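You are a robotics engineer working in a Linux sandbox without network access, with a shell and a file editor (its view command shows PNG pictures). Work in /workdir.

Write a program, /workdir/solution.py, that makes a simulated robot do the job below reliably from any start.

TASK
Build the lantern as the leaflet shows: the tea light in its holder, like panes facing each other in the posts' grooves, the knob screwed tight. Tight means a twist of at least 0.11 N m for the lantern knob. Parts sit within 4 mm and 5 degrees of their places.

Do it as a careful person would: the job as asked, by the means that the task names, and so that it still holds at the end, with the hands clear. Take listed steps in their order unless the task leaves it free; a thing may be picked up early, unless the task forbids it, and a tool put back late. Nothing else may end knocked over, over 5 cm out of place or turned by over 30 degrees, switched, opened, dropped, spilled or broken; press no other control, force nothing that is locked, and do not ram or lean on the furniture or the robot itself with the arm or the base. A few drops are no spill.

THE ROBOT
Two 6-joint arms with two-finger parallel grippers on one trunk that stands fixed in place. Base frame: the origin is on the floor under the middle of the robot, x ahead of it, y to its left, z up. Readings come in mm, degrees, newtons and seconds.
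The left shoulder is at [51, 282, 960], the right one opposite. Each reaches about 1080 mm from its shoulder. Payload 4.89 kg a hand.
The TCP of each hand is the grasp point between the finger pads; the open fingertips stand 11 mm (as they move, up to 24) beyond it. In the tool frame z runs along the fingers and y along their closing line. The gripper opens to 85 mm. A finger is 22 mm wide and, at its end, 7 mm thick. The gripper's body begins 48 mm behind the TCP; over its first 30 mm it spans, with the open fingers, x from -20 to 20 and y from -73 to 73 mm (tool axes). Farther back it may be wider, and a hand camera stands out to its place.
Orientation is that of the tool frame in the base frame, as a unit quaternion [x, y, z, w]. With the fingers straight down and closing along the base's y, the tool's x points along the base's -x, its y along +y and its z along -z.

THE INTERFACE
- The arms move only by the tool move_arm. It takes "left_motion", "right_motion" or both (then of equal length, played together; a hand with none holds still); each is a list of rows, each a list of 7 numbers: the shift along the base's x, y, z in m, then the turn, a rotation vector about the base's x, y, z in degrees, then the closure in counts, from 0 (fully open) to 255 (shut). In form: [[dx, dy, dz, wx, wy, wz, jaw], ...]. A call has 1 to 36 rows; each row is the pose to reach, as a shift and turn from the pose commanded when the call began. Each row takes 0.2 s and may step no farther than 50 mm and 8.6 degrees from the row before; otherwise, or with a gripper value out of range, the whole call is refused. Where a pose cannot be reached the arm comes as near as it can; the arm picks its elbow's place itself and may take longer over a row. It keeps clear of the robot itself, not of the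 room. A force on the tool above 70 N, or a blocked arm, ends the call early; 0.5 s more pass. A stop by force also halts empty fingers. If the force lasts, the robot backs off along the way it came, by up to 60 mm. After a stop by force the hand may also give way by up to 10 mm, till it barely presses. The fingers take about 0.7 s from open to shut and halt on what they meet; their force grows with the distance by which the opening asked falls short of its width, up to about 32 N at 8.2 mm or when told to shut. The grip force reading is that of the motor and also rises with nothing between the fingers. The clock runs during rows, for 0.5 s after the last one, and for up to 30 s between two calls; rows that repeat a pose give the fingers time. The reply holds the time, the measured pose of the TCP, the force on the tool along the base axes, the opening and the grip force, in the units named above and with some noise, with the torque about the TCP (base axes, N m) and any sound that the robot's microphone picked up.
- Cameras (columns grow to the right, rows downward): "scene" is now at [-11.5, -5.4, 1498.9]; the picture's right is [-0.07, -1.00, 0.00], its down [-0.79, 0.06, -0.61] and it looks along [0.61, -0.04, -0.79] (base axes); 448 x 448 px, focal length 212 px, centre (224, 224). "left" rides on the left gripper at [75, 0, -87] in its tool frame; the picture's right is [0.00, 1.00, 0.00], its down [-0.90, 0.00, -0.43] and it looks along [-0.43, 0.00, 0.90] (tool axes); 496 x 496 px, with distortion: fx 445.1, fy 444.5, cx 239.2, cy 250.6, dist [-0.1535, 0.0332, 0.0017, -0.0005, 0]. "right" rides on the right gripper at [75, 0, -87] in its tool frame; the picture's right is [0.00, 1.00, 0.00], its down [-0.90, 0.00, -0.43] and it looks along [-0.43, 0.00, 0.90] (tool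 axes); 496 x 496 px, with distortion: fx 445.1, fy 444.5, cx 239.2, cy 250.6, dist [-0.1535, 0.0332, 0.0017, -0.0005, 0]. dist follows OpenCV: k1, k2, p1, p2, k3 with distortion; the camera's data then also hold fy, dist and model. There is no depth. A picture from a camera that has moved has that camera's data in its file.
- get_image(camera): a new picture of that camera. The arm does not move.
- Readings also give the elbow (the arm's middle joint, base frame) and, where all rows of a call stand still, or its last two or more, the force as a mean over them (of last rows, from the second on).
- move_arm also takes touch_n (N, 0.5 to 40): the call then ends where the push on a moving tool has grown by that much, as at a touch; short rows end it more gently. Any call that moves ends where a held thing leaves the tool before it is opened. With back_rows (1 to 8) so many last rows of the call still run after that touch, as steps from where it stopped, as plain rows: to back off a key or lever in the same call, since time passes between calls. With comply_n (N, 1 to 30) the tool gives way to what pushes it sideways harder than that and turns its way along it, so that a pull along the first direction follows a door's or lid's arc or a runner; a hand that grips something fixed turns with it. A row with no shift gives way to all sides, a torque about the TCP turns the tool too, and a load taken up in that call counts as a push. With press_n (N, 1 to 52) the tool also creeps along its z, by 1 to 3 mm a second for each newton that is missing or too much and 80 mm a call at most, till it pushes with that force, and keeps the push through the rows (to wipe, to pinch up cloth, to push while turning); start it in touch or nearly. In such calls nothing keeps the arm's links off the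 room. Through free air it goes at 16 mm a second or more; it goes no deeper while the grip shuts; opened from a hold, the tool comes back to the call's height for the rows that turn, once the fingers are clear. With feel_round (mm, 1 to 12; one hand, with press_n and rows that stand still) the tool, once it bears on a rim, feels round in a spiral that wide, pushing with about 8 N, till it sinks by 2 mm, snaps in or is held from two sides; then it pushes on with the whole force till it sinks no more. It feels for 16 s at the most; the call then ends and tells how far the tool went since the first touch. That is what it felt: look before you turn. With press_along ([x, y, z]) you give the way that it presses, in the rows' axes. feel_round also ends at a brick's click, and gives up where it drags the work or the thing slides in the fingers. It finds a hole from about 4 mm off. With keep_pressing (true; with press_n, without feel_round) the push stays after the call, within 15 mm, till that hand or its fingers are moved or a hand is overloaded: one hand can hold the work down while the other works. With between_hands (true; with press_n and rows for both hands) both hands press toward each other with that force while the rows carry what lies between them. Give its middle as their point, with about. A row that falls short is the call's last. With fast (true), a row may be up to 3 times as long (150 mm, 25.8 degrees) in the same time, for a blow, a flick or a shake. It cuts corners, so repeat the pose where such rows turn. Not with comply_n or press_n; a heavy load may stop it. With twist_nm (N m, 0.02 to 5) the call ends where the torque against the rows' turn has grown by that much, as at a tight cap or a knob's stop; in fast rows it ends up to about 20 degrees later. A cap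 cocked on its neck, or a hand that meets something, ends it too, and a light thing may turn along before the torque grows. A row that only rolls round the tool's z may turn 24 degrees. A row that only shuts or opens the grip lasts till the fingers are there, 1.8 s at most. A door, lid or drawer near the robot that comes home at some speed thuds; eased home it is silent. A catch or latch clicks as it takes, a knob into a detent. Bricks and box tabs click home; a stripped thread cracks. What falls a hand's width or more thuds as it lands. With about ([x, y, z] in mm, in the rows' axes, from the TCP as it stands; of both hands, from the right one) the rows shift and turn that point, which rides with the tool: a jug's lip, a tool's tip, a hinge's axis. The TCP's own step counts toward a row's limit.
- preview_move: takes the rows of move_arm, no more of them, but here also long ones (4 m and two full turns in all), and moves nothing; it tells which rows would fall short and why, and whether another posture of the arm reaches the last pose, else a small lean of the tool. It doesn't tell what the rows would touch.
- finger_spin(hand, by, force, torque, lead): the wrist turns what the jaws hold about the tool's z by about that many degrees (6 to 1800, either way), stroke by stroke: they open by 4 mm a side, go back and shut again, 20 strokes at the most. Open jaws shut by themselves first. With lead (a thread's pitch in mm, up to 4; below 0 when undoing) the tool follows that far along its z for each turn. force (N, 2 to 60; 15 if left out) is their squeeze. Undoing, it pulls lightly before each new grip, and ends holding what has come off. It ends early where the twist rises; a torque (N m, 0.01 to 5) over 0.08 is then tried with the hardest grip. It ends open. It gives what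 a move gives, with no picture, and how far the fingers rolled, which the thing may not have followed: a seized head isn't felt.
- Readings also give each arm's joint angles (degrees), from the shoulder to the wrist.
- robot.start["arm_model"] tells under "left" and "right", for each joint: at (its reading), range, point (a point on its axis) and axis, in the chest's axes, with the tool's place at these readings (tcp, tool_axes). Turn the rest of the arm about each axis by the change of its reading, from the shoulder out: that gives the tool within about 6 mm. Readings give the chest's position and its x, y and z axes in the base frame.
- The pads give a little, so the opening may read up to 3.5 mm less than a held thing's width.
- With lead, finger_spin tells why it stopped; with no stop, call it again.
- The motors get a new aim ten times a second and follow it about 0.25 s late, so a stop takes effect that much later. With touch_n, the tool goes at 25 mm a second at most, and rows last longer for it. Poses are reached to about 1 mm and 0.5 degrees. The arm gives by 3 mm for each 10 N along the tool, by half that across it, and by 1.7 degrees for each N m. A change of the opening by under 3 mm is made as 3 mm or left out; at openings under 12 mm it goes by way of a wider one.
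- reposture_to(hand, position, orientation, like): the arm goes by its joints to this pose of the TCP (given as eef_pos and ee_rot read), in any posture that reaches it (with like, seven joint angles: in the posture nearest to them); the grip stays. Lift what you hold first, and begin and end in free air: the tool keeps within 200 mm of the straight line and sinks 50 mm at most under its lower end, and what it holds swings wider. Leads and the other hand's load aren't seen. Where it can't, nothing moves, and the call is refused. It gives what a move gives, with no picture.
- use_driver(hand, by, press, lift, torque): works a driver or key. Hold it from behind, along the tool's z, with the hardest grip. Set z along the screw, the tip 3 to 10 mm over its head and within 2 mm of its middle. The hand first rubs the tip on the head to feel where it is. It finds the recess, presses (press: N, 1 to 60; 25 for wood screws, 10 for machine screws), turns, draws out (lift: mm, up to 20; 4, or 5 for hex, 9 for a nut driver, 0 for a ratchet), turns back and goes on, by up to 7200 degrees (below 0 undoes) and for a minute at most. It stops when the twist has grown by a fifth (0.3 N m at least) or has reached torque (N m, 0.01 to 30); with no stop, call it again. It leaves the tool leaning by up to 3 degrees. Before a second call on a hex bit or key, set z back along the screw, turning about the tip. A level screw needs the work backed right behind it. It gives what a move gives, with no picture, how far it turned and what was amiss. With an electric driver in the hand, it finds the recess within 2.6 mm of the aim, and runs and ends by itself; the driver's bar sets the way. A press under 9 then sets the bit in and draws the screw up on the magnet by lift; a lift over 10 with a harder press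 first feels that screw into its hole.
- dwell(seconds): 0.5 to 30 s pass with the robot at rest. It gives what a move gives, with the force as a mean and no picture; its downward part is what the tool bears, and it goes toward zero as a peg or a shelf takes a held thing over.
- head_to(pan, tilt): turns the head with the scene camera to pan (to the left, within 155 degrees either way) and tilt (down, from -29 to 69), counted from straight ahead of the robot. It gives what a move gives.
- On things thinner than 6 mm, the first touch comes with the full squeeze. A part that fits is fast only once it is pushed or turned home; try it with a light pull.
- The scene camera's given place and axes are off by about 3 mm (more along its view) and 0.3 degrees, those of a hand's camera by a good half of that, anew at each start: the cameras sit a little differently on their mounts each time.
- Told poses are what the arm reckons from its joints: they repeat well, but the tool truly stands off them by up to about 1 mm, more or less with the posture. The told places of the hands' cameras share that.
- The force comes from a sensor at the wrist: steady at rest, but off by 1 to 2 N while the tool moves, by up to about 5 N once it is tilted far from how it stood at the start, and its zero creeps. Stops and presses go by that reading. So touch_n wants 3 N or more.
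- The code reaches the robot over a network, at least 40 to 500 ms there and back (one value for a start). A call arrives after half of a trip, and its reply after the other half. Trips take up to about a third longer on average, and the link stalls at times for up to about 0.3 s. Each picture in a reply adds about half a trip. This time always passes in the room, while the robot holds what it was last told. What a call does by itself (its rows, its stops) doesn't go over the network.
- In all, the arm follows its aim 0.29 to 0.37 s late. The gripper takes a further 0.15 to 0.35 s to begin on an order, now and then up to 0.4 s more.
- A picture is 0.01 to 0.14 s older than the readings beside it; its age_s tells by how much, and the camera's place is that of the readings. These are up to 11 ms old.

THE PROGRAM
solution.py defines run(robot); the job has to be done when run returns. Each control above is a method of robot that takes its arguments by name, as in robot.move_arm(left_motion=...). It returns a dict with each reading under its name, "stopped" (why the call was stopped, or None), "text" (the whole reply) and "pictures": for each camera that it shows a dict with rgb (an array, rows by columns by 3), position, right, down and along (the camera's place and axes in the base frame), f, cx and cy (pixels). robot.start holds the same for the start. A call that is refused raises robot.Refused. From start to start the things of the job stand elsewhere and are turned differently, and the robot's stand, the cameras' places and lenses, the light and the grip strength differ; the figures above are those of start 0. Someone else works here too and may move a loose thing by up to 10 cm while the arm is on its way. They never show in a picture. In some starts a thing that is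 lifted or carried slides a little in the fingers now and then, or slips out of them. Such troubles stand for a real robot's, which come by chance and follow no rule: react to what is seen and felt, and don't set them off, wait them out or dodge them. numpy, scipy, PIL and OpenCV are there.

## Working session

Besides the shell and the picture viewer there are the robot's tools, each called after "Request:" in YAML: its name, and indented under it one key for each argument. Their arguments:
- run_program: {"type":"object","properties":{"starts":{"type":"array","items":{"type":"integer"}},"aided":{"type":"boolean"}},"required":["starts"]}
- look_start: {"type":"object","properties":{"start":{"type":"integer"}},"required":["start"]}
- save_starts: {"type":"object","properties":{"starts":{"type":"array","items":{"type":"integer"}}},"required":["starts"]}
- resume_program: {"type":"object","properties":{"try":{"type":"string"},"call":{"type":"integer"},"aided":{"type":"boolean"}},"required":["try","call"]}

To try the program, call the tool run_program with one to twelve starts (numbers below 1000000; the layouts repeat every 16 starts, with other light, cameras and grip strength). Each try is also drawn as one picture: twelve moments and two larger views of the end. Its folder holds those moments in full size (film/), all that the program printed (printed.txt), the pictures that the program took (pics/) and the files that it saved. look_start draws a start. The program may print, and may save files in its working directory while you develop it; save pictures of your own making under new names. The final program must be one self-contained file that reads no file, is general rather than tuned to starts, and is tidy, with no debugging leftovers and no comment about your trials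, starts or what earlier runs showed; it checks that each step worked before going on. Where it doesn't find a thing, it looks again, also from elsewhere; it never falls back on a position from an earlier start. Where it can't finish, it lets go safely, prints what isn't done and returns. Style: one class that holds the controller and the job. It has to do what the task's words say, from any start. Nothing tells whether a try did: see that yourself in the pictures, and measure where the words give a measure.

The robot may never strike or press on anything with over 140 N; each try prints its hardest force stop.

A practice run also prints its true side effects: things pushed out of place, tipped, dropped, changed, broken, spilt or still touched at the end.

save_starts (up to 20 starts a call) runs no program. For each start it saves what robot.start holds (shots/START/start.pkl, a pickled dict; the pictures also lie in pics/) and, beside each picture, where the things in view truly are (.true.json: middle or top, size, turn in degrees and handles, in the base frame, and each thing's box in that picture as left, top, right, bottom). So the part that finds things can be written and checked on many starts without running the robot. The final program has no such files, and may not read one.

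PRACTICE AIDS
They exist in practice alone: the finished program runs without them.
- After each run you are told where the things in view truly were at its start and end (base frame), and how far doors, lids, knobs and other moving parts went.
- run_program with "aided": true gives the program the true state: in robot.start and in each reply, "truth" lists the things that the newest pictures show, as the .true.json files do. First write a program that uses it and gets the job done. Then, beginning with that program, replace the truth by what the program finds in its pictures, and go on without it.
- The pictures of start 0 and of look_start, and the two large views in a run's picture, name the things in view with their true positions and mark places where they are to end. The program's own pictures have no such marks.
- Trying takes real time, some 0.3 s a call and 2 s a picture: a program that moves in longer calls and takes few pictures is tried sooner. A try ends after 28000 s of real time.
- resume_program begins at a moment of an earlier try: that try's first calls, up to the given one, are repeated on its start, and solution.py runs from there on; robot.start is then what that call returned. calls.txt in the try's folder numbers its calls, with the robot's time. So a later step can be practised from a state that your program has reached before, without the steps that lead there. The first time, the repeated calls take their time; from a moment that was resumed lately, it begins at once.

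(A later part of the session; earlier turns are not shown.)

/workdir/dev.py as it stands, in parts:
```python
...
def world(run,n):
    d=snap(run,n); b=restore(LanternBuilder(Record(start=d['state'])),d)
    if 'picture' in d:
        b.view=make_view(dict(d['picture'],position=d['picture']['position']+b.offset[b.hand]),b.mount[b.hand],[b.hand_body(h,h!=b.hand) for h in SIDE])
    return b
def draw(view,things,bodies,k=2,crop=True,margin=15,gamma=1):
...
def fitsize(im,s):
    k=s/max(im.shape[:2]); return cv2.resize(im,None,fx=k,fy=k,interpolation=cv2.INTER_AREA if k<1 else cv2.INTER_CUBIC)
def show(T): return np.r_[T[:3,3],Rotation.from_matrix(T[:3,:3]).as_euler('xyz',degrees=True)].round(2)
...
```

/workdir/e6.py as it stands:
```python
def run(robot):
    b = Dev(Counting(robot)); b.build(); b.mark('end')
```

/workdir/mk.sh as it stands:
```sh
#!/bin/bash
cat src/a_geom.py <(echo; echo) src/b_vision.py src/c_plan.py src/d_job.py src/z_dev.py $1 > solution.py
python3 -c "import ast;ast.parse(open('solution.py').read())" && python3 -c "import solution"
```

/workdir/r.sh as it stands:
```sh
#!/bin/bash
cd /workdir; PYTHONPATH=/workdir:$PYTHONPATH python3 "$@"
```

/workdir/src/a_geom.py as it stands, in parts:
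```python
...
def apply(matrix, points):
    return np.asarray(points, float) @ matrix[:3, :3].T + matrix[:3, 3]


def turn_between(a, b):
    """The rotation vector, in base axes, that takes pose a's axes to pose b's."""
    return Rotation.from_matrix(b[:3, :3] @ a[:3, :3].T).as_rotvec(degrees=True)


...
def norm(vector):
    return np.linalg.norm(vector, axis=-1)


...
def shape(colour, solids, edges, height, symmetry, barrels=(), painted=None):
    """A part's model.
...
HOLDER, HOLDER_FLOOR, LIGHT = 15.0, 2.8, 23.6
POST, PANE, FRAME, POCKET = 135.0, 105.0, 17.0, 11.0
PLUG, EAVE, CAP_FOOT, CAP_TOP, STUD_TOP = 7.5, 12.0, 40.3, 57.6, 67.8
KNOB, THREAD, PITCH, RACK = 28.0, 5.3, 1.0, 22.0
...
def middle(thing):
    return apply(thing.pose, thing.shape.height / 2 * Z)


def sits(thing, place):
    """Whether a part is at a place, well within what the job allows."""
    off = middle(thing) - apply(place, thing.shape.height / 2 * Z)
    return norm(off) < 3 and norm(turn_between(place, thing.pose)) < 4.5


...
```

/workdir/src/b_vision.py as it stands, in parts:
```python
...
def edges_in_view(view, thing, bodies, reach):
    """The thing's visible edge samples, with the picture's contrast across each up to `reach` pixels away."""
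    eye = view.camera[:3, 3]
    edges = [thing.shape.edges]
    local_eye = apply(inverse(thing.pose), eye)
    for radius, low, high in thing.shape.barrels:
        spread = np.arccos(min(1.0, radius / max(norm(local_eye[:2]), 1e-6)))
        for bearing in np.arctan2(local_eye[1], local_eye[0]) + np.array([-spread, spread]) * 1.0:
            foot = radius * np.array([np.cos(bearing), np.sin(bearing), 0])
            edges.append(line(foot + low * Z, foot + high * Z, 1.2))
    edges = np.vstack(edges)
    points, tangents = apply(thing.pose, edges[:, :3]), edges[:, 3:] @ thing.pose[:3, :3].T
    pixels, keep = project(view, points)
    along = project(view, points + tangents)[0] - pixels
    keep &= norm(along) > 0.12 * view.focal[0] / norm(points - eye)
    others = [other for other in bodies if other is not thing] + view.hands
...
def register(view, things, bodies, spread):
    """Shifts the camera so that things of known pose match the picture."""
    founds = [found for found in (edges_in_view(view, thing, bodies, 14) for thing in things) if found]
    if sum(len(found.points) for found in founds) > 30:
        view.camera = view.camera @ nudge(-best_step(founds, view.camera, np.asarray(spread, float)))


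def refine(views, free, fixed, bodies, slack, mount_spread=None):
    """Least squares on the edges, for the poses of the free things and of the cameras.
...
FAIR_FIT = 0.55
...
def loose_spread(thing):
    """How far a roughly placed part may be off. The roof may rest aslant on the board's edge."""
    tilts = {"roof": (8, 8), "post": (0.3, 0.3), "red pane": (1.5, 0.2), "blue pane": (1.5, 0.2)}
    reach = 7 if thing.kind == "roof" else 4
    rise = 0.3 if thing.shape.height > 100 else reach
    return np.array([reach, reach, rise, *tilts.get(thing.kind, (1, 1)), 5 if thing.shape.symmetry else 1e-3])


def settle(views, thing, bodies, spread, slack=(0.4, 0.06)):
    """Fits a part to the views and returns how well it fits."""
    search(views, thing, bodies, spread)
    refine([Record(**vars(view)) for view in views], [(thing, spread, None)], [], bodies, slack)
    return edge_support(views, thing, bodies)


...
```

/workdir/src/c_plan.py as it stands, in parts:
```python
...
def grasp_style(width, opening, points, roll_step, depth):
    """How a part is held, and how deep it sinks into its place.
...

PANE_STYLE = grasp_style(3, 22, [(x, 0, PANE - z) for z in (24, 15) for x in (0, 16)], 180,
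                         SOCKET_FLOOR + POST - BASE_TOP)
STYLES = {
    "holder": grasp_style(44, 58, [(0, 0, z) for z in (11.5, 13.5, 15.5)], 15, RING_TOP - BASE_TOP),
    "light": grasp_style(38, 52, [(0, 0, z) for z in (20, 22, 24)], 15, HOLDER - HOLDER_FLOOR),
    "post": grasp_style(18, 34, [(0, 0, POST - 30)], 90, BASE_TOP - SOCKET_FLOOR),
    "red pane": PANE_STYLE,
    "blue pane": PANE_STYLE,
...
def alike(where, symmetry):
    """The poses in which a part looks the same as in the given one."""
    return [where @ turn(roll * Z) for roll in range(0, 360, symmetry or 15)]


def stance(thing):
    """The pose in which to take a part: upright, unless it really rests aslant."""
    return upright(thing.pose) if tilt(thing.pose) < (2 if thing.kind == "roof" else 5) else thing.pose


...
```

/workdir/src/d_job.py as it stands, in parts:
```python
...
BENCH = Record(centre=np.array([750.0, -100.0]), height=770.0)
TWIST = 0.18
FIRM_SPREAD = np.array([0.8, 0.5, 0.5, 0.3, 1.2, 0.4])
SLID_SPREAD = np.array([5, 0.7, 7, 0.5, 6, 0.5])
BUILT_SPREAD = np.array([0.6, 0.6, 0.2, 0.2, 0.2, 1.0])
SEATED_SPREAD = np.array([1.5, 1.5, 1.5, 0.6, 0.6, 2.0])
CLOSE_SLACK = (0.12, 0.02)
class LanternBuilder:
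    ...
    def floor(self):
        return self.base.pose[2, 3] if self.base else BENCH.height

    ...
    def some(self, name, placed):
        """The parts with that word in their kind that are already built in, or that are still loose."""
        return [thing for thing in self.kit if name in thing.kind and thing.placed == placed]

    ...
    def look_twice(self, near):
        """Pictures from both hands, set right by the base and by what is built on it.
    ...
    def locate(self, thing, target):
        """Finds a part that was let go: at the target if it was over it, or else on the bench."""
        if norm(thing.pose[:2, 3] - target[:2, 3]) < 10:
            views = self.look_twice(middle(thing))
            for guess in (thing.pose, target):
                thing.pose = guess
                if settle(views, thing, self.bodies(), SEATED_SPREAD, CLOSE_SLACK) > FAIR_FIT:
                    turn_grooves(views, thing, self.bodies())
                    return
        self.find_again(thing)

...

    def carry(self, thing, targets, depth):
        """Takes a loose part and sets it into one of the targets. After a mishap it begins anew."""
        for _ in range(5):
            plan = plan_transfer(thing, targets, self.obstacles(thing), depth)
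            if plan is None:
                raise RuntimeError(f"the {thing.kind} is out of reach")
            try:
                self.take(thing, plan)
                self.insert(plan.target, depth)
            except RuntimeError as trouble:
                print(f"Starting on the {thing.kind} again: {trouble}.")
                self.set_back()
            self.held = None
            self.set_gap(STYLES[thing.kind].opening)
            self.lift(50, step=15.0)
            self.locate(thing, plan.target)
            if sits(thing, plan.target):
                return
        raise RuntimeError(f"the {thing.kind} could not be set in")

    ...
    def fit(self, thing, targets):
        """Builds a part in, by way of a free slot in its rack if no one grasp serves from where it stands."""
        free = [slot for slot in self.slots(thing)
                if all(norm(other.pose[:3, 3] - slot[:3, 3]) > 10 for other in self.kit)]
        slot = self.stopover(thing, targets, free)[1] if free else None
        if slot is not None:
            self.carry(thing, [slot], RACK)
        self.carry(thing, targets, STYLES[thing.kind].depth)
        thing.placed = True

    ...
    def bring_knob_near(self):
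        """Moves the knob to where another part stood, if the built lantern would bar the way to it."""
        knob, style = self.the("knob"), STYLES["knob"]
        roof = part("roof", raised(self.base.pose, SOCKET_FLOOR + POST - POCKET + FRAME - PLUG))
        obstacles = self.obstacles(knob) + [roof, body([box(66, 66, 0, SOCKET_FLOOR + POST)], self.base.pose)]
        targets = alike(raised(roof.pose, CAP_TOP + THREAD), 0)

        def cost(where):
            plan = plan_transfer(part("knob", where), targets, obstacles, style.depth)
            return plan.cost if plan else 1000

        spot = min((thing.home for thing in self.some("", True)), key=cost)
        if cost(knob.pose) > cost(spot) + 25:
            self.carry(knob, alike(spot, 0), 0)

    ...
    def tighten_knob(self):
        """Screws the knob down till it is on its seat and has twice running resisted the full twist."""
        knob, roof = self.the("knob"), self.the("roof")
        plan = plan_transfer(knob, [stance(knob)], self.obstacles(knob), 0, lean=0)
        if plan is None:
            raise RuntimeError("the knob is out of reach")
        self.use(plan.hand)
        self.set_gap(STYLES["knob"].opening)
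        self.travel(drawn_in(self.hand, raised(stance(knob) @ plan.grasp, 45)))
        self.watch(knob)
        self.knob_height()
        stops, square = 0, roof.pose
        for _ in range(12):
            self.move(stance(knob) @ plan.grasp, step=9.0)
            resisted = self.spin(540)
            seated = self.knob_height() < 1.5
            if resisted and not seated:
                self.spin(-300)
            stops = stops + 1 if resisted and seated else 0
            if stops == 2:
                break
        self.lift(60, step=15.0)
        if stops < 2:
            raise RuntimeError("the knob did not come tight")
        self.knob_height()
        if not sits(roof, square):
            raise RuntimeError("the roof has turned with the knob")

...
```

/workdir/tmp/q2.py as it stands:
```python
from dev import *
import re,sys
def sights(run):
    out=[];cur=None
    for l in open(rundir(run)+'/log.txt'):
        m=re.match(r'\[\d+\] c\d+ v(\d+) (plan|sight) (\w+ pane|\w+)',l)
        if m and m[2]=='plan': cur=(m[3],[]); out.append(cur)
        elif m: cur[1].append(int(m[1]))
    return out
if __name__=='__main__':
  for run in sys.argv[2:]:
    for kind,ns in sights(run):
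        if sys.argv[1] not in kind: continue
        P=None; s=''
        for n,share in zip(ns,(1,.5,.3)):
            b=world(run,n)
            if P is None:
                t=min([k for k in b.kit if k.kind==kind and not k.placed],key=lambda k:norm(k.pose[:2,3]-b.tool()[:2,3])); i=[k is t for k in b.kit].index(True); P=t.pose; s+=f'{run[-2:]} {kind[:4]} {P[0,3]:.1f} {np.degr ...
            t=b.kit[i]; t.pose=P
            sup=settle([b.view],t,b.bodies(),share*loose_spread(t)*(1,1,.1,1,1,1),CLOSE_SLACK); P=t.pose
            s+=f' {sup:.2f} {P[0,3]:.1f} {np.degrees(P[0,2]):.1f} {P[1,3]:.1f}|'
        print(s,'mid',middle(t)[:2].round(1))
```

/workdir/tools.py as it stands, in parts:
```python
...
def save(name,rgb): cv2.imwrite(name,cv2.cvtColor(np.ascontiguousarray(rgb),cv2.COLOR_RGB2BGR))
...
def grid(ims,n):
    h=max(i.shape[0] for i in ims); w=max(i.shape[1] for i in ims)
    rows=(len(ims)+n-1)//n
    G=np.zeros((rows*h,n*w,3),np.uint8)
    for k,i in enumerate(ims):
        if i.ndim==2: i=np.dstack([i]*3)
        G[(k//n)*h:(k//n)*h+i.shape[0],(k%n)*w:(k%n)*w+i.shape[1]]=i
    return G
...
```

```bash
cd /workdir && python3 - <<'E'
s=open('src/a_geom.py').read()
s=s.replace("POST, PANE, FRAME, POCKET = 135.0, 105.0, 17.0, 11.0","POST, PANE, FRAME, POCKET = 135.0, 105.0, 17.0, 10.0")
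s=s.replace('''def sits(thing, place):
    """Whether a part is at a place, well within what the job allows."""
    off = middle(thing) - apply(place, thing.shape.height / 2 * Z)
    return norm(off) < 3 and''','''def sits(thing, place, room):
    """Whether a part is at a place, give or take some room, and turned as it should be."""
    off = middle(thing) - apply(place, thing.shape.height / 2 * Z)
    return norm(off) < room and''')
open('src/a_geom.py','w').write(s)
s=open('src/d_job.py').read()
s=s.replace("def carry(self, thing, targets, depth):","def carry(self, thing, targets, depth, room):")
s=s.replace("if sits(thing, plan.target):","if sits(thing, plan.target, room):")
s=s.replace("self.carry(thing, [slot], RACK)","self.carry(thing, [slot], RACK, LOOSELY)")
s=s.replace("self.carry(thing, targets, STYLES[thing.kind].depth)","self.carry(thing, targets, STYLES[thing.kind].depth, CLOSELY)")
s=s.replace("self.carry(knob, alike(spot, 0), 0)","self.carry(knob, alike(spot, 0), 0, LOOSELY)")
s=s.replace("sits(roof, square)","sits(roof, square, CLOSELY)")
s=s.replace("TWIST = 0.18\n","TWIST = 0.18\nCLOSELY, LOOSELY = 3.0, 8.0\n")
open('src/d_job.py','w').write(s)
s=open('src/b_vision.py').read()
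s=s.replace("np.array([-spread, spread]) * 1.0","np.array([-spread, spread])")
open('src/b_vision.py','w').write(s)
E
cat > tmp/q3.py <<'E'
from dev import *
a=world('014_start49',155); b=world('014_start49',156)
t=[k for k in b.kit if k.kind=='red pane' and not k.placed][0]
print(show(t.pose))
vs=[b.view,a.view]
bodies=b.bodies()
built=b.some('post',True)
register(a.view,[b.base]+built,bodies,[1,1,1,.05,.05,.1])
refine(vs,[(x,BUILT_SPREAD,None) for x in built],[b.base],bodies,(.6,.05))
for v in vs: v.told=v.camera@inverse(v.mount)
print(settle(vs,t,bodies,SEATED_SPREAD,CLOSE_SLACK),show(t.pose))
save('tmp/a.png',grid([fitsize(draw(v,[t],bodies,k=2,crop=False),600) for v in vs],2))
E
./r.sh tmp/q3.py
```

```text
[864.82   0.9  770.09   0.     0.46  89.84]
0.6311396542955073 [864.93  -1.79 772.54   0.81   0.02  89.68]
```

View /workdir/tmp/a.png

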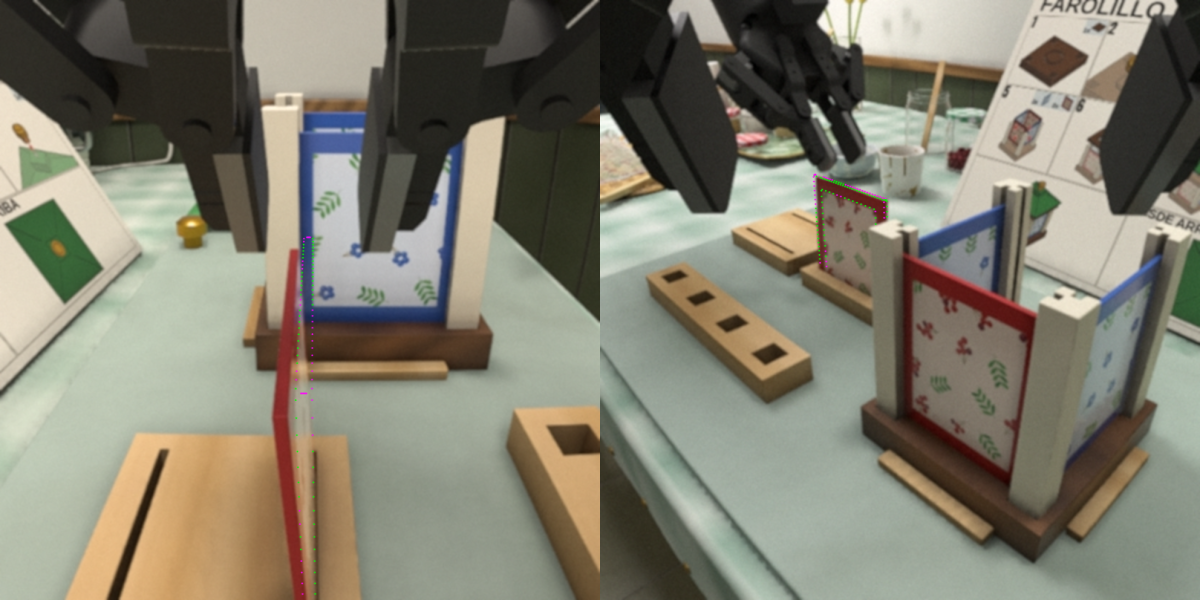

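```bash
cd /workdir && python3 - <<'E'
s=open('src/a_geom.py').read()
s=s.replace('''"""Whether a part is at a place, give or take some room, and turned as it should be."""''','''"""Whether a part is at a place, give or take `room` mm and half as many degrees again."""''')
s=s.replace("norm(turn_between(place, thing.pose)) < 4.5","norm(turn_between(place, thing.pose)) < 1.5 * room")
open('src/a_geom.py','w').write(s)
s=open('src/b_vision.py').read()
s=s.replace('"red pane": (1.5, 0.2), "blue pane": (1.5, 0.2)','"red pane": (2.5, 0.2), "blue pane": (2.5, 0.2)')
open('src/b_vision.py','w').write(s)
s=open('src/c_plan.py').read()
s=s.replace("grasp_style(3, 22,","grasp_style(3, 26,").replace('else 5) else thing.pose','else 6) else thing.pose')
open('src/c_plan.py','w').write(s)
s=open('src/d_job.py').read()
s=s.replace('''            views = self.look_twice(middle(thing))
            for guess in (thing.pose, target):
                thing.pose = guess
                if settle(views, thing, self.bodies(), SEATED_SPREAD, CLOSE_SLACK) > FAIR_FIT:''','''            views = self.look_twice(middle(thing))
            spread = SEATED_SPREAD if target[2, 3] > self.floor() + 3 else loose_spread(thing)
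            for guess in (thing.pose, target):
                thing.pose = guess
                if settle(views, thing, self.bodies(), spread, CLOSE_SLACK) > FAIR_FIT:''')
open('src/d_job.py','w').write(s)
E
sed -i 's/print(settle(vs,t,bodies,SEATED_SPREAD/print(settle(vs,t,bodies,loose_spread(t)/' tmp/q3.py; ./r.sh tmp/q3.py; ./r.sh tmp/q2.py pane 014_start49 014_start56 | cut -c1-150; cat t5.py; cat t6.py
```

```text
[864.82   0.9  770.09   0.     0.46  89.84]
0.8808436064869245 [864.05   0.59 769.98   3.7    0.51  89.77]
49 blue 927.9 -0.4 mid 927.6 137.2| 0.99 927.8 0.3 137.2| 1.00 925.3 1.6 136.0| 0.97 925.1 1.7 135.1| mid [926.7 135.2]
49 blue 869.3 -0.9 mid 868.5 1.5| 0.95 864.4 1.7 1.2| 0.97 864.5 1.6 1.3| 0.94 864.5 1.7 1.5| mid [866.1   1.7]
49 red  866.5 0.9 mid 867.3 137.1| 1.00 866.2 1.3 136.6| 0.99 865.2 1.7 135.6| 0.83 864.9 1.9 135.0| mid [866.6 135.1]
49 red  928.9 -0.9 mid 928.2 2.0| 1.00 926.7 0.9 1.0| 0.98 925.0 2.0 1.3| mid [926.8   1.4]
49 red  925.4 1.8 mid 927.1 0.9| 1.00 923.8 2.4 1.4| 0.98 925.0 1.9 0.8| mid [926.7   0.8]
49 red  925.5 1.8 mid 927.2 0.8| 1.00 924.3 2.2 0.9| 0.99 925.1 1.9 1.0| mid [926.8   1. ]
49 red  925.2 1.8 mid 926.9 1.0| 1.00 924.1 2.4 0.7| 0.90 924.9 2.0 1.1| mid [926.7   1.2]
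49 red  925.6 1.6 mid 927.1 0.9| 1.00 925.0 1.9 1.0| 0.99 924.8 2.1 1.0| 1.00 925.0 1.9 -1.4| mid [926.7  -1.4]
56 blue 868.9 -0.6 mid 868.4 48.9| 0.96 866.4 1.1 47.7| 0.97 865.6 1.4 48.1| 1.00 865.7 1.3 47.8| mid [866.9  48.3]
56 red  926.5 0.6 mid 927.1 49.2| 1.00 925.6 1.5 48.1| 0.99 925.6 1.5 47.8| 1.00 925.5 1.4 47.3| mid [926.8  47.4]
56 red  869.6 -0.8 mid 868.9 184.0| 0.99 870.5 -1.0 183.9| 0.99 866.2 1.3 184.0| 0.98 865.4 1.6 182.8| mid [866.9 182.7]
56 blue 926.1 1.0 mid 927.1 183.9| 1.00 926.0 1.4 183.4| 1.00 925.8 1.5 183.2| 1.00 925.6 1.5 182.6| mid [927.  182.7]
from dev import *
import sys
N={'frame':'lantern top frame','roof':'lantern roof','holder':'tea light holder','light':'battery tea light','knob':'lantern knob','post':'lantern post','red pane':'berry pane','blue pane':'blue flower pane'}
def from_truth(s):
    T=truth(s); b=LanternBuilder(Record(start=load(s))); b.surveyed=True
    c=[t for t in T if t['name']=='lantern base'][0]['centre']; b.base=part('base',shift([c[0],c[1],769]))
    for k,n in N.items():
        for t in T:
            if t['name']==n: b.kit.append(part(k,shift([*t['centre'][:2],round(t['centre'][2]-t['size'][2]/2)])@turn(t['yaw']*Z)))
    [setattr(t,'home',t.pose) for t in b.kit]; b.fixtures=[body([box(77, 40, 0, 22), box(40, 77, 0, 22)], b.base.pose)]+racks(b.kit,769)
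    return b
if __name__=='__main__':
  for s in map(int,sys.argv[1:]):
    b=from_truth(s); b.note=lambda *a: a[0]=='knob cost' and print(a); out=[]
    if b.missing(): print(s,'missing',b.missing())
    def carry(thing,targets,depth):
        plan=plan_transfer(thing,targets,b.obstacles(thing),depth)
        out.append(f"{thing.kind[:4]}{'*' if depth==RACK else ''}:"+(f"{plan.hand[0]}{round(tilt(turn(180*X)@plan.target@plan.grasp))}({plan.cost:.0f})" if plan else 'NONE'))
        thing.home=thing.pose; thing.pose=plan.target if plan else targets[0]
    b.carry=carry; t=time.time()
    for step in ('set_holder','set_light','set_posts','set_panes','set_frame','set_roof','set_knob'):
        try: getattr(b,step)()
        except Exception as e: out.append(step+'?')
    print(s,round(time.time()-t),' '.join(out))
from dev import *
from t4 import N
import sys
def survey_views(run):
    ws=[]
    for n in range(1,30):
        try: w=world(run,n)
        except FileNotFoundError: break
        if w.kit: break
        ws.append(w)
    k=[i for i,w in enumerate(ws) if w.base is not None][0]
    b=ws[-1]
    return b,[w.view for w in ws[k+6:k+9]+ws[k+15:]]
def compare(b,s,tol=2.2):
    T=truth(s%16); out=[]
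    for t in b.parts():
        tt=[x for x in T if x['name']==N[t.kind]]
        if not tt: continue
        m=apply(t.pose,[0,0,tt[0]['size'][2]/2])
        x=min(tt,key=lambda x:norm(m-x['centre'])); d=m-x['centre']
        sym=t.shape.symmetry
        dy=((show(t.pose)[5]-x['yaw']+sym/2)%sym-sym/2) if sym else 0
        me=getattr(t,'merit',9)
        if norm(d)>tol or abs(dy)>2 or me<.95: out.append(f'{t.kind} {d.round(1)} {dy:.0f} s{me:.2f}')
    return out
if __name__=='__main__':
  for run in sys.argv[1:]:
    s=int(rundir(run).split('start')[1])
    b,views=survey_views(run); t0=time.time(); b.take_stock(views)
    print(s,round(time.time()-t0,1),b.missing(),compare(b,s,3.0))
```

```bash
cd /workdir && sed -i 's/def carry(thing,targets,depth):/def carry(thing,targets,depth,room):/' t5.py && (./r.sh t5.py 0 1 2 3 4 5 6 7 > tmp/o1.txt & ./r.sh t5.py 8 9 10 11 12 13 14 15 > tmp/o2.txt; wait); cat tmp/o1.txt tmp/o2.txt; ./mk.sh e6.py
```

```text
0 15 hold:r0(8) ligh:r0(0) post:r0(4) post:r0(6) post:r0(1) post:l0(1) blue:r0(13) red :l0(10) red :l8(22) blue:l0(8) fram:r0(13) roof:r0(5) knob:r8(15)
1 44 hold:r0(5) ligh:r0(0) post:r0(11) post:r8(19) post:r0(4) post:r0(5) blue:r8(23) blue:l32(58) red :l32(51) red *:l40(56) red :r8(32) fram:r0(13) roof:r0(6) knob:r8(15)
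2 16 hold:r0(5) ligh:r0(0) post:r0(12) post:r0(12) post:r0(1) post:l0(1) blue:r16(31) red :l8(19) red :l16(35) blue:l0(16) fram:r0(13) roof:r0(1) knob:r0(9)
3 18 hold:r0(9) ligh:r0(0) knob:r0(0) post:r0(4) post:r0(4) post:r0(1) post:l0(1) blue:r0(9) red :l0(14) red :r0(20) blue:l0(13) fram:r0(13) roof:r0(9) knob:r0(6)
4 9 hold:r0(5) ligh:l0(0) post:l0(5) post:l0(4) post:r0(4) post:l0(1) blue:l0(5) red :l0(5) red :l0(5) blue:l0(5) fram:r0(13) roof:r0(1) knob:r0(5)
5 13 hold:r0(5) ligh:r0(13) post:r0(4) post:r0(4) post:r0(1) post:l0(1) red :l0(14) blue:r0(6) blue:l0(5) red :l0(4) fram:r0(13) roof:r0(1) knob:r0(0)
6 16 hold:r0(5) ligh:r0(0) post:r0(12) post:r0(12) post:r0(1) post:l0(1) blue:r16(31) red :l8(19) red :l16(35) blue:l0(16) fram:r0(13) roof:r0(12) knob:r8(17)
7 17 hold:l0(5) ligh:l0(3) knob:l16(27) post:r0(19) post:l0(10) post:l0(5) post:l0(1) blue:l8(24) red :l0(8) red :l8(21) blue:l0(5) fram:r0(16) roof:r8(16) knob:l8(10)
8 42 hold:r0(5) ligh:r0(0) knob:r8(18) post:r8(16) post:r8(17) post:r0(1) post:l0(12) blue:r24(49) red :l40(62) red :l32(56) blue:l24(45) fram:r0(16) roof:r8(19) knob:r8(8)
9 16 hold:r0(9) ligh:r0(0) post:r0(4) post:r0(7) post:l0(2) post:l0(1) red :l0(9) blue:l0(5) blue:l0(9) red :l0(5) fram:r0(13) roof:r0(1) knob:r8(26)
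10 16 hold:r0(5) ligh:r0(0) post:r0(10) post:l0(14) post:l0(9) post:l0(1) red :l24(37) blue:l0(12) blue:l8(24) red :l0(10) fram:r0(16) roof:r0(2) knob:r0(13)
11 missing {'knob': 1}
11 2 hold:r0(5) ligh:r0(0) set_posts? set_panes? set_frame? roof:r0(2) set_knob?
12 12 hold:r0(5) ligh:r0(0) post:r0(4) post:r0(6) post:r0(1) post:l0(1) blue:r0(13) red :l0(10) red :l8(22) blue:l0(8) fram:r0(13) roof:r0(1) knob:r0(7)
13 14 hold:r0(5) ligh:l0(7) post:r0(19) post:l0(10) post:l0(5) post:l0(1) blue:l8(24) red :l0(8) red :l8(21) blue:l0(5) fram:r0(16) roof:r8(18) knob:r8(20)
14 14 hold:r0(5) ligh:r0(0) post:r0(4) post:r0(6) post:r0(1) post:l0(1) blue:r0(13) red :l0(10) red :l8(22) blue:l0(8) fram:r0(13) roof:r8(22) knob:r8(21)
15 14 hold:r0(5) ligh:r0(0) post:r0(4) post:r0(6) post:r0(1) post:l0(1) blue:r0(13) red :l0(10) red :l8(22) blue:l0(8) fram:r0(13) roof:r0(3) knob:r0(8)
```

Request:
run_program:
  starts: [64,65,66,67,68,69,70,71,72,73,74,75]

```text
start 64: the program ran to its end; ended at 273 s after 133 calls; force stops 0; side effects: none; picture: runs/015_start64/film.png
truly, at the start (base frame, mm): tea light holder middle [766.0, 12.0, 776.0], turned -65.0 degrees; battery tea light middle [745.0, -235.0, 790.0], turned -90.0 degrees; lantern post middle [655.0, 55.0, 836.0], turned 0.0 degrees; lantern post middle [655.0, 110.0, 836.0], turned -90.0 degrees; lantern post middle [655.0, 165.0, 836.0], turned 180.0 degrees; lantern post middle [655.0, 220.0, 836.0], turned -90.0 degrees; berry pane middle [766.0, 235.0, 821.0], turned -90.0 degrees; blue flower pane middle [766.0, 100.0, 821.0], turned -90.0 degrees; berry pane middle [826.0, 100.0, 821.0], turned -90.0 degrees; blue flower pane middle [826.0, 235.0, 821.0], turned -90.0 degrees;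 lantern top frame middle [657.0, -355.0, 777.0], turned -90.0 degrees; lantern roof middle [906.0, -303.0, 802.0], turned -30.0 degrees; lantern knob middle [851.0, -164.0, 783.0], turned -115.0 degrees; lantern base middle [730.0, -100.0, 783.0], turned -90.0 degrees; lantern work board middle [735.0, -100.0, 775.0], turned -90.0 degrees
truly, at the end (base frame, mm): tea light holder middle [730.0, -100.0, 800.0], turned -110.0 degrees; battery tea light middle [730.0, -100.0, 817.0], turned -90.0 degrees; lantern post middle [655.0, 55.0, 836.0], turned 0.0 degrees; lantern post middle [655.0, 110.0, 836.0], turned -90.0 degrees; lantern post middle [635.0, -21.0, 778.0], turned 123.0 degrees; lantern post middle [655.0, 220.0, 836.0], turned -90.0 degrees; berry pane middle [766.0, 235.0, 821.0], turned -90.0 degrees; blue flower pane middle [766.0, 100.0, 821.0], turned -90.0 degrees; berry pane middle [826.0, 100.0, 821.0], turned -90.0 degrees; blue flower pane middle [826.0, 235.0, 821.0], turned -90.0 degrees; lantern top frame middle [657.0, -355.0, 777.0], turned -90.0 degrees; lantern roof middle [906.0, -303.0, 802.0], turned -30.0 degrees; lantern knob middle [851.0, -164.0, 783.0], turned -115.0 degrees
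truly, parts that move: drying box door turns from 0 (shut) to 110 (open) degrees: 0 at the start, 0 to 0 on the way, 0 at the end
Starting on the post again: a part slipped out of the fingers.
Stopped, as the post is lost. Not done: the posts, the panes, the top frame, the roof, the knob, tightening the knob.

start 65: the program ran to its end; ended at 1176 s after 523 calls; force stops 0; side effects: none; picture: runs/015_start65/film.png
truly, at the start (base frame, mm): tea light holder middle [765.0, -335.0, 776.0], turned -90.0 degrees; battery tea light middle [845.0, -335.0, 790.0], turned -90.0 degrees; lantern post middle [755.0, -45.0, 836.0], turned 0.0 degrees; lantern post middle [755.0, 10.0, 836.0], turned -90.0 degrees; lantern post middle [755.0, 65.0, 836.0], turned 180.0 degrees; lantern post middle [755.0, 120.0, 836.0], turned -90.0 degrees; berry pane middle [866.0, 135.0, 821.0], turned -90.0 degrees; blue flower pane middle [866.0, 0.0, 821.0], turned -90.0 degrees; berry pane middle [926.0, 0.0, 821.0], turned -90.0 degrees; blue flower pane middle [926.0, 135.0, 821.0], turned -90.0 degrees; lantern top frame middle [757.0, -455.0, 777.0], turned -90.0 degrees; lantern roof middle [925.0, -455.0, 803.0], turned -90.0 degrees; lantern knob middle [975.0, -349.0, 783.0], turned -122.0 degrees
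truly, at the end (base frame, mm): lantern post middle [779.0, -249.0, 842.0], turned -2.0 degrees; lantern post middle [781.0, -149.0, 842.0], turned -92.0 degrees; lantern post middle [879.0, -251.0, 842.0], turned 88.0 degrees; lantern post middle [881.0, -151.0, 842.0], turned 178.0 degrees; berry pane middle [780.0, -199.0, 845.0], turned -91.0 degrees; blue flower pane middle [829.0, -250.0, 845.0], turned 179.0 degrees; blue flower pane middle [831.0, -150.0, 845.0], turned -1.0 degrees; lantern top frame middle [830.0, -200.0, 908.0], turned -91.0 degrees; lantern roof middle [830.0, -200.0, 943.0], turned -91.0 degrees; lantern knob middle [830.0, -200.0, 981.0], turned -124.0 degrees
truly, parts that move: drying box door turns from 0 (shut) to 110 (open) degrees: 0 at the start, 0 to 0 on the way, 0 at the end; drying box knob turns from -35 (shut) to 35 (open) degrees: -35 at the start, -35 to -35 on the way, -35 at the end
Starting on the red pane again: the red pane is not where it was.
Starting on the frame again: a part slipped out of the fingers.
The lantern is built.

start 66: the program ran to its end; ended at 1037 s after 470 calls; force stops 0; side effects: none; picture: runs/015_start66/film.png
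truly, at the start (base frame, mm): tea light holder middle [715.0, -235.0, 776.0], turned -90.0 degrees; battery tea light middle [795.0, -235.0, 790.0], turned -90.0 degrees; lantern post middle [705.0, 55.0, 836.0], turned 0.0 degrees; lantern post middle [705.0, 110.0, 836.0], turned -90.0 degrees; lantern post middle [705.0, 165.0, 836.0], turned 180.0 degrees; lantern post middle [705.0, 220.0, 836.0], turned -90.0 degrees; berry pane middle [816.0, 235.0, 821.0], turned -90.0 degrees; blue flower pane middle [816.0, 100.0, 821.0], turned -90.0 degrees; berry pane middle [876.0, 100.0, 821.0], turned -90.0 degrees; blue flower pane middle [876.0, 235.0, 821.0], turned -90.0 degrees; lantern top frame middle [707.0, -355.0, 777.0], turned -90.0 degrees; lantern roof middle [875.0, -355.0, 803.0], turned -90.0 degrees; lantern knob middle [924.0, -196.0, 783.0], turned 143.0 degrees; lantern base middle [780.0, -100.0, 783.0], turned -90.0 degrees; lantern work board middle [785.0, -100.0, 775.0], turned -90.0 degrees
truly, at the end (base frame, mm): lantern post middle [729.0, -149.0, 842.0], turned -1.0 degrees; lantern post middle [831.0, -51.0, 842.0], turned 179.0 degrees; lantern post middle [731.0, -49.0, 842.0], turned -90.0 degrees; berry pane middle [780.0, -50.0, 845.0], turned -1.0 degrees; blue flower pane middle [730.0, -99.0, 845.0], turned -91.0 degrees; lantern top frame middle [780.0, -100.0, 908.0], turned -91.0 degrees; lantern roof middle [780.0, -100.0, 943.0], turned -92.0 degrees; lantern knob middle [780.0, -100.0, 981.0], turned 139.0 degrees
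truly, parts that move: drying box door turns from 0 (shut) to 110 (open) degrees: 0 at the start, 0 to 0 on the way, 0 at the end; drying box knob turns from -35 (shut) to 35 (open) degrees: -35 at the start, -35 to -35 on the way, -35 at the end
The lantern is built.

start 67: the program ran to its end; ended at 984 s after 499 calls; force stops 0; side effects: none; picture: runs/015_start67/film.png
truly, at the start (base frame, mm): tea light holder middle [715.0, -40.0, 776.0], turned 136.0 degrees; battery tea light middle [745.0, -285.0, 790.0], turned -90.0 degrees; lantern post middle [655.0, 5.0, 836.0], turned 0.0 degrees; lantern post middle [655.0, 60.0, 836.0], turned -90.0 degrees; lantern post middle [655.0, 115.0, 836.0], turned 180.0 degrees; lantern post middle [655.0, 170.0, 836.0], turned -90.0 degrees; berry pane middle [766.0, 185.0, 821.0], turned -90.0 degrees; blue flower pane middle [766.0, 50.0, 821.0], turned -90.0 degrees; berry pane middle [826.0, 50.0, 821.0], turned -90.0 degrees; blue flower pane middle [826.0, 185.0, 821.0], turned -90.0 degrees; lantern top frame middle [657.0, -405.0, 777.0], turned -90.0 degrees; lantern roof middle [934.0, -410.0, 799.0], turned 46.0 degrees; lantern knob middle [837.0, -128.0, 783.0], turned -146.0 degrees; lantern base middle [730.0, -150.0, 783.0], turned -90.0 degrees; lantern work board middle [735.0, -150.0, 775.0], turned -90.0 degrees
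truly, at the end (base frame, mm): lantern post middle [679.0, -199.0, 842.0], turned -1.0 degrees; lantern post middle [781.0, -101.0, 842.0], turned 179.0 degrees; lantern post middle [779.0, -201.0, 842.0], turned 88.0 degrees; lantern post middle [681.0, -99.0, 842.0], turned -92.0 degrees; berry pane middle [731.0, -100.0, 845.0], turned -1.0 degrees; blue flower pane middle [680.0, -149.0, 845.0], turned -91.0 degrees; lantern top frame middle [730.0, -150.0, 908.0], turned -91.0 degrees; lantern roof middle [730.0, -150.0, 943.0], turned 89.0 degrees; lantern knob middle [730.0, -150.0, 981.0], turned 138.0 degrees
truly, parts that move: drying box door turns from 0 (shut) to 110 (open) degrees: 0 at the start, 0 to 0 on the way, 0 at the end; drying box knob turns from -35 (shut) to 35 (open) degrees: -35 at the start, -35 to -35 on the way, -35 at the end
The lantern is built.

start 68: the program ran to its end; ended at 1054 s after 464 calls; force stops 0; side effects: none; picture: runs/015_start68/film.png
truly, at the start (base frame, mm): tea light holder middle [615.0, -135.0, 776.0], turned -90.0 degrees; battery tea light middle [544.0, 86.0, 790.0], turned -80.0 degrees; lantern post middle [605.0, 155.0, 836.0], turned 0.0 degrees; lantern post middle [605.0, 210.0, 836.0], turned -90.0 degrees; lantern post middle [605.0, 265.0, 836.0], turned -180.0 degrees; lantern post middle [605.0, 320.0, 836.0], turned -90.0 degrees; berry pane middle [716.0, 335.0, 821.0], turned -90.0 degrees; blue flower pane middle [716.0, 200.0, 821.0], turned -90.0 degrees; berry pane middle [776.0, 200.0, 821.0], turned -90.0 degrees; blue flower pane middle [776.0, 335.0, 821.0], turned -90.0 degrees; lantern top frame middle [607.0, -255.0, 777.0], turned -90.0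 degrees; lantern roof middle [850.0, -321.0, 803.0], turned 83.0 degrees; lantern knob middle [886.0, -145.0, 774.0], turned -61.0 degrees; lantern base middle [680.0, 0.0, 783.0], turned -90.0 degrees; lantern work board middle [685.0, 0.0, 775.0], turned -90.0 degrees; 34 mm flat brush middle [728.0, 702.0, 774.0], turned -155.0 degrees
truly, at the end (base frame, mm): lantern post middle [629.0, -49.0, 842.0], turned -2.0 degrees; lantern post middle [731.0, 49.0, 842.0], turned 178.0 degrees; lantern post middle [631.0, 51.0, 842.0], turned -92.0 degrees; blue flower pane middle [630.0, 1.0, 845.0], turned -91.0 degrees; berry pane middle [682.0, 50.0, 845.0], turned -1.0 degrees; lantern top frame middle [680.0, 0.0, 908.0], turned -91.0 degrees; lantern roof middle [680.0, -1.0, 943.0], turned 89.0 degrees; lantern knob middle [680.0, -1.0, 981.0], turned -63.0 degrees
truly, parts that move: drying box door turns from 0 (shut) to 110 (open) degrees: 0 at the start, 0 to 0 on the way, 0 at the end; drying box knob turns from -35 (shut) to 35 (open) degrees: -35 at the start, -35 to -35 on the way, -35 at the end
The lantern is built.

start 69: the program ran to its end; ended at 1114 s after 474 calls; force stops 0; side effects: none; picture: runs/015_start69/film.png
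truly, at the start (base frame, mm): tea light holder middle [615.0, -235.0, 776.0], turned -90.0 degrees; battery tea light middle [565.0, 7.0, 790.0], turned -55.0 degrees; lantern post middle [605.0, 55.0, 836.0], turned 0.0 degrees; lantern post middle [605.0, 110.0, 836.0], turned -90.0 degrees; lantern post middle [605.0, 165.0, 836.0], turned 180.0 degrees; lantern post middle [605.0, 220.0, 836.0], turned -90.0 degrees; berry pane middle [716.0, 235.0, 821.0], turned -90.0 degrees; blue flower pane middle [716.0, 100.0, 821.0], turned -90.0 degrees; berry pane middle [776.0, 100.0, 821.0], turned -90.0 degrees; blue flower pane middle [776.0, 235.0, 821.0], turned -90.0 degrees; lantern top frame middle [607.0, -355.0, 777.0], turned -90.0 degrees; lantern roof middle [775.0, -355.0, 803.0], turned -90.0 degrees; lantern knob middle [861.0, -236.0, 774.0], turned 108.0 degrees; lantern base middle [680.0, -100.0, 783.0], turned -90.0 degrees; lantern work board middle [685.0, -100.0, 775.0], turned -90.0 degrees
truly, at the end (base frame, mm): lantern post middle [629.0, -150.0, 842.0], turned -1.0 degrees; lantern post middle [731.0, -51.0, 842.0], turned 179.0 degrees; lantern post middle [631.0, -50.0, 842.0], turned -91.0 degrees; blue flower pane middle [679.0, -150.0, 845.0], turned 180.0 degrees; berry pane middle [630.0, -100.0, 845.0], turned -90.0 degrees; blue flower pane middle [681.0, -50.0, 845.0], turned -1.0 degrees; lantern top frame middle [680.0, -100.0, 908.0], turned -91.0 degrees; lantern roof middle [680.0, -100.0, 943.0], turned -90.0 degrees; lantern knob middle [680.0, -100.0, 981.0], turned 123.0 degrees
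truly, parts that move: drying box door turns from 0 (shut) to 110 (open) degrees: 0 at the start, 0 to 0 on the way, 0 at the end; drying box knob turns from -35 (shut) to 35 (open) degrees: -35 at the start, -35 to -35 on the way, -35 at the end
The lantern is built.

start 70: the program ran to its end; ended at 1115 s after 478 calls; force stops 0; side effects: none; picture: runs/015_start70/film.png
truly, at the start (base frame, mm): tea light holder middle [715.0, -235.0, 776.0], turned -90.0 degrees; battery tea light middle [795.0, -235.0, 790.0], turned -90.0 degrees; lantern post middle [705.0, 55.0, 836.0], turned 0.0 degrees; lantern post middle [705.0, 110.0, 836.0], turned -90.0 degrees; lantern post middle [705.0, 165.0, 836.0], turned 180.0 degrees; lantern post middle [705.0, 220.0, 836.0], turned -90.0 degrees; berry pane middle [816.0, 235.0, 821.0], turned -90.0 degrees; blue flower pane middle [816.0, 100.0, 821.0], turned -90.0 degrees; berry pane middle [876.0, 100.0, 821.0], turned -90.0 degrees; blue flower pane middle [876.0, 235.0, 821.0], turned -90.0 degrees; lantern top frame middle [707.0, -355.0, 777.0], turned -90.0 degrees; lantern roof middle [958.0, -422.0, 802.0], turned 98.0 degrees; lantern knob middle [976.0, -246.0, 774.0], turned -112.0 degrees; lantern base middle [780.0, -100.0, 783.0], turned -90.0 degrees; lantern work board middle [785.0, -100.0, 775.0], turned -90.0 degrees
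truly, at the end (base frame, mm): lantern post middle [730.0, -150.0, 843.0], turned 0.0 degrees; lantern post middle [830.0, -50.0, 842.0], turned 179.0 degrees; lantern post middle [730.0, -50.0, 842.0], turned -90.0 degrees; berry pane middle [780.0, -50.0, 845.0], turned 1.0 degrees; blue flower pane middle [730.0, -99.0, 845.0], turned -90.0 degrees; lantern top frame middle [780.0, -100.0, 909.0], turned -90.0 degrees; lantern roof middle [780.0, -101.0, 943.0], turned 89.0 degrees; lantern knob middle [780.0, -101.0, 981.0], turned -98.0 degrees
truly, parts that move: drying box door turns from 0 (shut) to 110 (open) degrees: 0 at the start, 0 to 0 on the way, 0 at the end; drying box knob turns from -35 (shut) to 35 (open) degrees: -35 at the start, -35 to -35 on the way, -35 at the end
The lantern is built.

start 71: the program ran to its end; ended at 1044 s after 516 calls; force stops 0; side effects: none; picture: runs/015_start71/film.png
truly, at the start (base frame, mm): tea light holder middle [655.0, 53.0, 776.0], turned -83.0 degrees; battery tea light middle [803.0, 107.0, 790.0], turned 143.0 degrees; lantern post middle [705.0, 155.0, 836.0], turned 0.0 degrees; lantern post middle [705.0, 210.0, 836.0], turned -90.0 degrees; lantern post middle [705.0, 265.0, 836.0], turned 180.0 degrees; lantern post middle [705.0, 320.0, 836.0], turned -90.0 degrees; berry pane middle [816.0, 335.0, 821.0], turned -90.0 degrees; blue flower pane middle [816.0, 200.0, 821.0], turned -90.0 degrees; berry pane middle [876.0, 200.0, 821.0], turned -90.0 degrees; blue flower pane middle [876.0, 335.0, 821.0], turned -90.0 degrees; lantern top frame middle [707.0, -255.0, 777.0], turned -90.0 degrees; lantern roof middle [947.0, -208.0, 803.0], turned -176.0 degrees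; lantern knob middle [939.0, 2.0, 783.0], turned -117.0 degrees; lantern base middle [780.0, 0.0, 783.0], turned -90.0 degrees; lantern work board middle [785.0, 0.0, 775.0], turned -90.0 degrees
truly, at the end (base frame, mm): lantern post middle [729.0, -50.0, 842.0], turned -1.0 degrees; lantern post middle [731.0, 51.0, 842.0], turned -91.0 degrees; berry pane middle [730.0, 1.0, 845.0], turned -90.0 degrees; lantern top frame middle [781.0, 0.0, 908.0], turned -1.0 degrees; lantern roof middle [781.0, -1.0, 943.0], turned 179.0 degrees; lantern knob middle [781.0, -1.0, 981.0], turned -73.0 degrees
truly, parts that move: drying box door turns from 0 (shut) to 110 (open) degrees: 0 at the start, 0 to 0 on the way, 0 at the end
Starting on the knob again: the knob is not where it was.
The lantern is built.

start 72: the program ran to its end; ended at 1013 s after 490 calls; force stops 0; side effects: none; picture: runs/015_start72/film.png
truly, at the start (base frame, mm): tea light holder middle [696.0, -102.0, 776.0], turned 121.0 degrees; battery tea light middle [845.0, -285.0, 790.0], turned -90.0 degrees; lantern post middle [755.0, 5.0, 836.0], turned 0.0 degrees; lantern post middle [755.0, 60.0, 836.0], turned -90.0 degrees; lantern post middle [755.0, 115.0, 836.0], turned 180.0 degrees; lantern post middle [755.0, 170.0, 836.0], turned -90.0 degrees; berry pane middle [866.0, 185.0, 821.0], turned -90.0 degrees; blue flower pane middle [866.0, 50.0, 821.0], turned -90.0 degrees; berry pane middle [926.0, 50.0, 821.0], turned -90.0 degrees; blue flower pane middle [926.0, 185.0, 821.0], turned -90.0 degrees; lantern top frame middle [757.0, -405.0, 777.0], turned -90.0 degrees; lantern roof middle [990.0, -401.0, 803.0], turned -78.0 degrees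; lantern knob middle [932.0, -77.0, 783.0], turned -180.0 degrees; lantern base middle [830.0, -150.0, 783.0], turned -90.0 degrees; lantern work board middle [835.0, -150.0, 775.0], turned -90.0 degrees
truly, at the end (base frame, mm): lantern post middle [779.0, -200.0, 842.0], turned -1.0 degrees; lantern post middle [881.0, -101.0, 842.0], turned 179.0 degrees; lantern post middle [879.0, -201.0, 842.0], turned 90.0 degrees; lantern post middle [781.0, -99.0, 842.0], turned -90.0 degrees; berry pane middle [829.0, -200.0, 845.0], turned -1.0 degrees; berry pane middle [830.0, -100.0, 845.0], turned -1.0 degrees; blue flower pane middle [780.0, -149.0, 845.0], turned -90.0 degrees; lantern top frame middle [830.0, -150.0, 908.0], turned -91.0 degrees; lantern roof middle [830.0, -150.0, 943.0], turned -92.0 degrees; lantern knob middle [830.0, -150.0, 981.0], turned 179.0 degrees
truly, parts that move: drying box door turns from 0 (shut) to 110 (open) degrees: 0 at the start, 0 to 0 on the way, 0 at the end; drying box knob turns from -35 (shut) to 35 (open) degrees: -35 at the start, -35 to -35 on the way, -35 at the end
The lantern is built.

start 73: the program ran to its end; ended at 1144 s after 476 calls; force stops 0; side effects: none; picture: runs/015_start73/film.png
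truly, at the start (base frame, mm): tea light holder middle [660.0, 60.0, 776.0], turned 77.0 degrees; battery tea light middle [695.0, -185.0, 790.0], turned -90.0 degrees; lantern post middle [605.0, 105.0, 836.0], turned 0.0 degrees; lantern post middle [605.0, 160.0, 836.0], turned -90.0 degrees; lantern post middle [605.0, 215.0, 836.0], turned 180.0 degrees; lantern post middle [605.0, 270.0, 836.0], turned -90.0 degrees; berry pane middle [716.0, 285.0, 821.0], turned -90.0 degrees; blue flower pane middle [716.0, 150.0, 821.0], turned -90.0 degrees; berry pane middle [776.0, 150.0, 821.0], turned -90.0 degrees; blue flower pane middle [776.0, 285.0, 821.0], turned -90.0 degrees; lantern top frame middle [607.0, -305.0, 777.0], turned -90.0 degrees; lantern roof middle [869.0, -247.0, 800.0], turned -79.0 degrees; lantern knob middle [799.0, -43.0, 783.0], turned -141.0 degrees; lantern base middle [680.0, -50.0, 783.0], turned -90.0 degrees; lantern work board middle [685.0, -50.0, 775.0], turned -90.0 degrees; 34 mm flat brush middle [728.0, 652.0, 774.0], turned -155.0 degrees
truly, at the end (base frame, mm): lantern post middle [629.0, -99.0, 843.0], turned -2.0 degrees; lantern post middle [731.0, -1.0, 842.0], turned 178.0 degrees; lantern post middle [729.0, -101.0, 843.0], turned 89.0 degrees; lantern post middle [631.0, 0.0, 842.0], turned -91.0 degrees; blue flower pane middle [679.0, -100.0, 845.0], turned -1.0 degrees; berry pane middle [630.0, -49.0, 845.0], turned -91.0 degrees; blue flower pane middle [681.0, 0.0, 845.0], turned 179.0 degrees; lantern top frame middle [680.0, -50.0, 909.0], turned -91.0 degrees; lantern roof middle [680.0, -50.0, 943.0], turned -92.0 degrees; lantern knob middle [680.0, -50.0, 981.0], turned 67.0 degrees
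truly, parts that move: drying box door turns from 0 (shut) to 110 (open) degrees: 0 at the start, 0 to 0 on the way, 0 at the end; drying box knob turns from -35 (shut) to 35 (open) degrees: -35 at the start, -35 to -35 on the way, -35 at the end
Starting on the light again: the light is not where it was.
The lantern is built.

start 74: the program ran to its end; ended at 942 s after 475 calls; force stops 0; side effects: none; picture: runs/015_start74/film.png
truly, at the start (base frame, mm): tea light holder middle [715.0, -185.0, 776.0], turned -90.0 degrees; battery tea light middle [639.0, -5.0, 790.0], turned 156.0 degrees; lantern post middle [705.0, 105.0, 836.0], turned 0.0 degrees; lantern post middle [705.0, 160.0, 836.0], turned -90.0 degrees; lantern post middle [705.0, 215.0, 836.0], turned 180.0 degrees; lantern post middle [705.0, 270.0, 836.0], turned -90.0 degrees; berry pane middle [816.0, 285.0, 821.0], turned -90.0 degrees; blue flower pane middle [816.0, 150.0, 821.0], turned -90.0 degrees; berry pane middle [876.0, 150.0, 821.0], turned -90.0 degrees; blue flower pane middle [876.0, 285.0, 821.0], turned -90.0 degrees; lantern top frame middle [707.0, -305.0, 777.0], turned -90.0 degrees; lantern roof middle [875.0, -305.0, 803.0], turned -90.0 degrees; lantern knob middle [910.0, -134.0, 783.0], turned 149.0 degrees; lantern base middle [780.0, -50.0, 783.0], turned -90.0 degrees; lantern work board middle [785.0, -50.0, 775.0], turned -90.0 degrees
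truly, at the end (base frame, mm): lantern post middle [729.0, -100.0, 842.0], turned 0.0 degrees; lantern post middle [830.0, 0.0, 842.0], turned 179.0 degrees; lantern post middle [730.0, 1.0, 842.0], turned -91.0 degrees; berry pane middle [729.0, -49.0, 845.0], turned -90.0 degrees; blue flower pane middle [780.0, 0.0, 845.0], turned 0.0 degrees; lantern top frame middle [780.0, -50.0, 908.0], turned -91.0 degrees; lantern roof middle [780.0, -50.0, 943.0], turned -92.0 degrees; lantern knob middle [780.0, -50.0, 981.0], turned 147.0 degrees
truly, parts that move: drying box door turns from 0 (shut) to 110 (open) degrees: 0 at the start, 0 to 0 on the way, 0 at the end; drying box knob turns from -35 (shut) to 35 (open) degrees: -35 at the start, -35 to -35 on the way, -35 at the end
The lantern is built.

start 75: the program ran to its end; ended at 966 s after 485 calls; force stops 0; side effects: none; picture: runs/015_start75/film.png
truly, at the start (base frame, mm): tea light holder middle [665.0, -235.0, 776.0], turned -90.0 degrees; battery tea light middle [626.0, -46.0, 790.0], turned -64.0 degrees; lantern post middle [655.0, 55.0, 836.0], turned 0.0 degrees; lantern post middle [655.0, 110.0, 836.0], turned -90.0 degrees; lantern post middle [655.0, 165.0, 836.0], turned 180.0 degrees; lantern post middle [655.0, 220.0, 836.0], turned -90.0 degrees; berry pane middle [766.0, 235.0, 821.0], turned -90.0 degrees; blue flower pane middle [766.0, 100.0, 821.0], turned -90.0 degrees; berry pane middle [826.0, 100.0, 821.0], turned -90.0 degrees; blue flower pane middle [826.0, 235.0, 821.0], turned -90.0 degrees; lantern top frame middle [657.0, -355.0, 777.0], turned -90.0 degrees; lantern roof middle [897.0, -400.0, 803.0], turned -157.0 degrees;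 lantern base middle [730.0, -100.0, 783.0], turned -90.0 degrees; lantern work board middle [735.0, -100.0, 775.0], turned -90.0 degrees
truly, at the end (base frame, mm): lantern post middle [679.0, -149.0, 842.0], turned -2.0 degrees; lantern post middle [781.0, -51.0, 842.0], turned 178.0 degrees; lantern post middle [681.0, -49.0, 842.0], turned -92.0 degrees; berry pane middle [731.0, -50.0, 845.0], turned -1.0 degrees; berry pane middle [729.0, -150.0, 845.0], turned -1.0 degrees; blue flower pane middle [680.0, -99.0, 845.0], turned -91.0 degrees; lantern top frame middle [730.0, -100.0, 908.0], turned -92.0 degrees; lantern roof middle [730.0, -100.0, 943.0], turned 178.0 degrees; lantern knob middle [730.0, -100.0, 981.0], turned 99.0 degrees
truly, parts that move: drying box door turns from 0 (shut) to 110 (open) degrees: 0 at the start, 0 to 0 on the way, 0 at the end; drying box knob turns from -35 (shut) to 35 (open) degrees: -35 at the start, -35 to -35 on the way, -35 at the end
Starting on the roof again: a part slipped out of the fingers.
The lantern is built.
```

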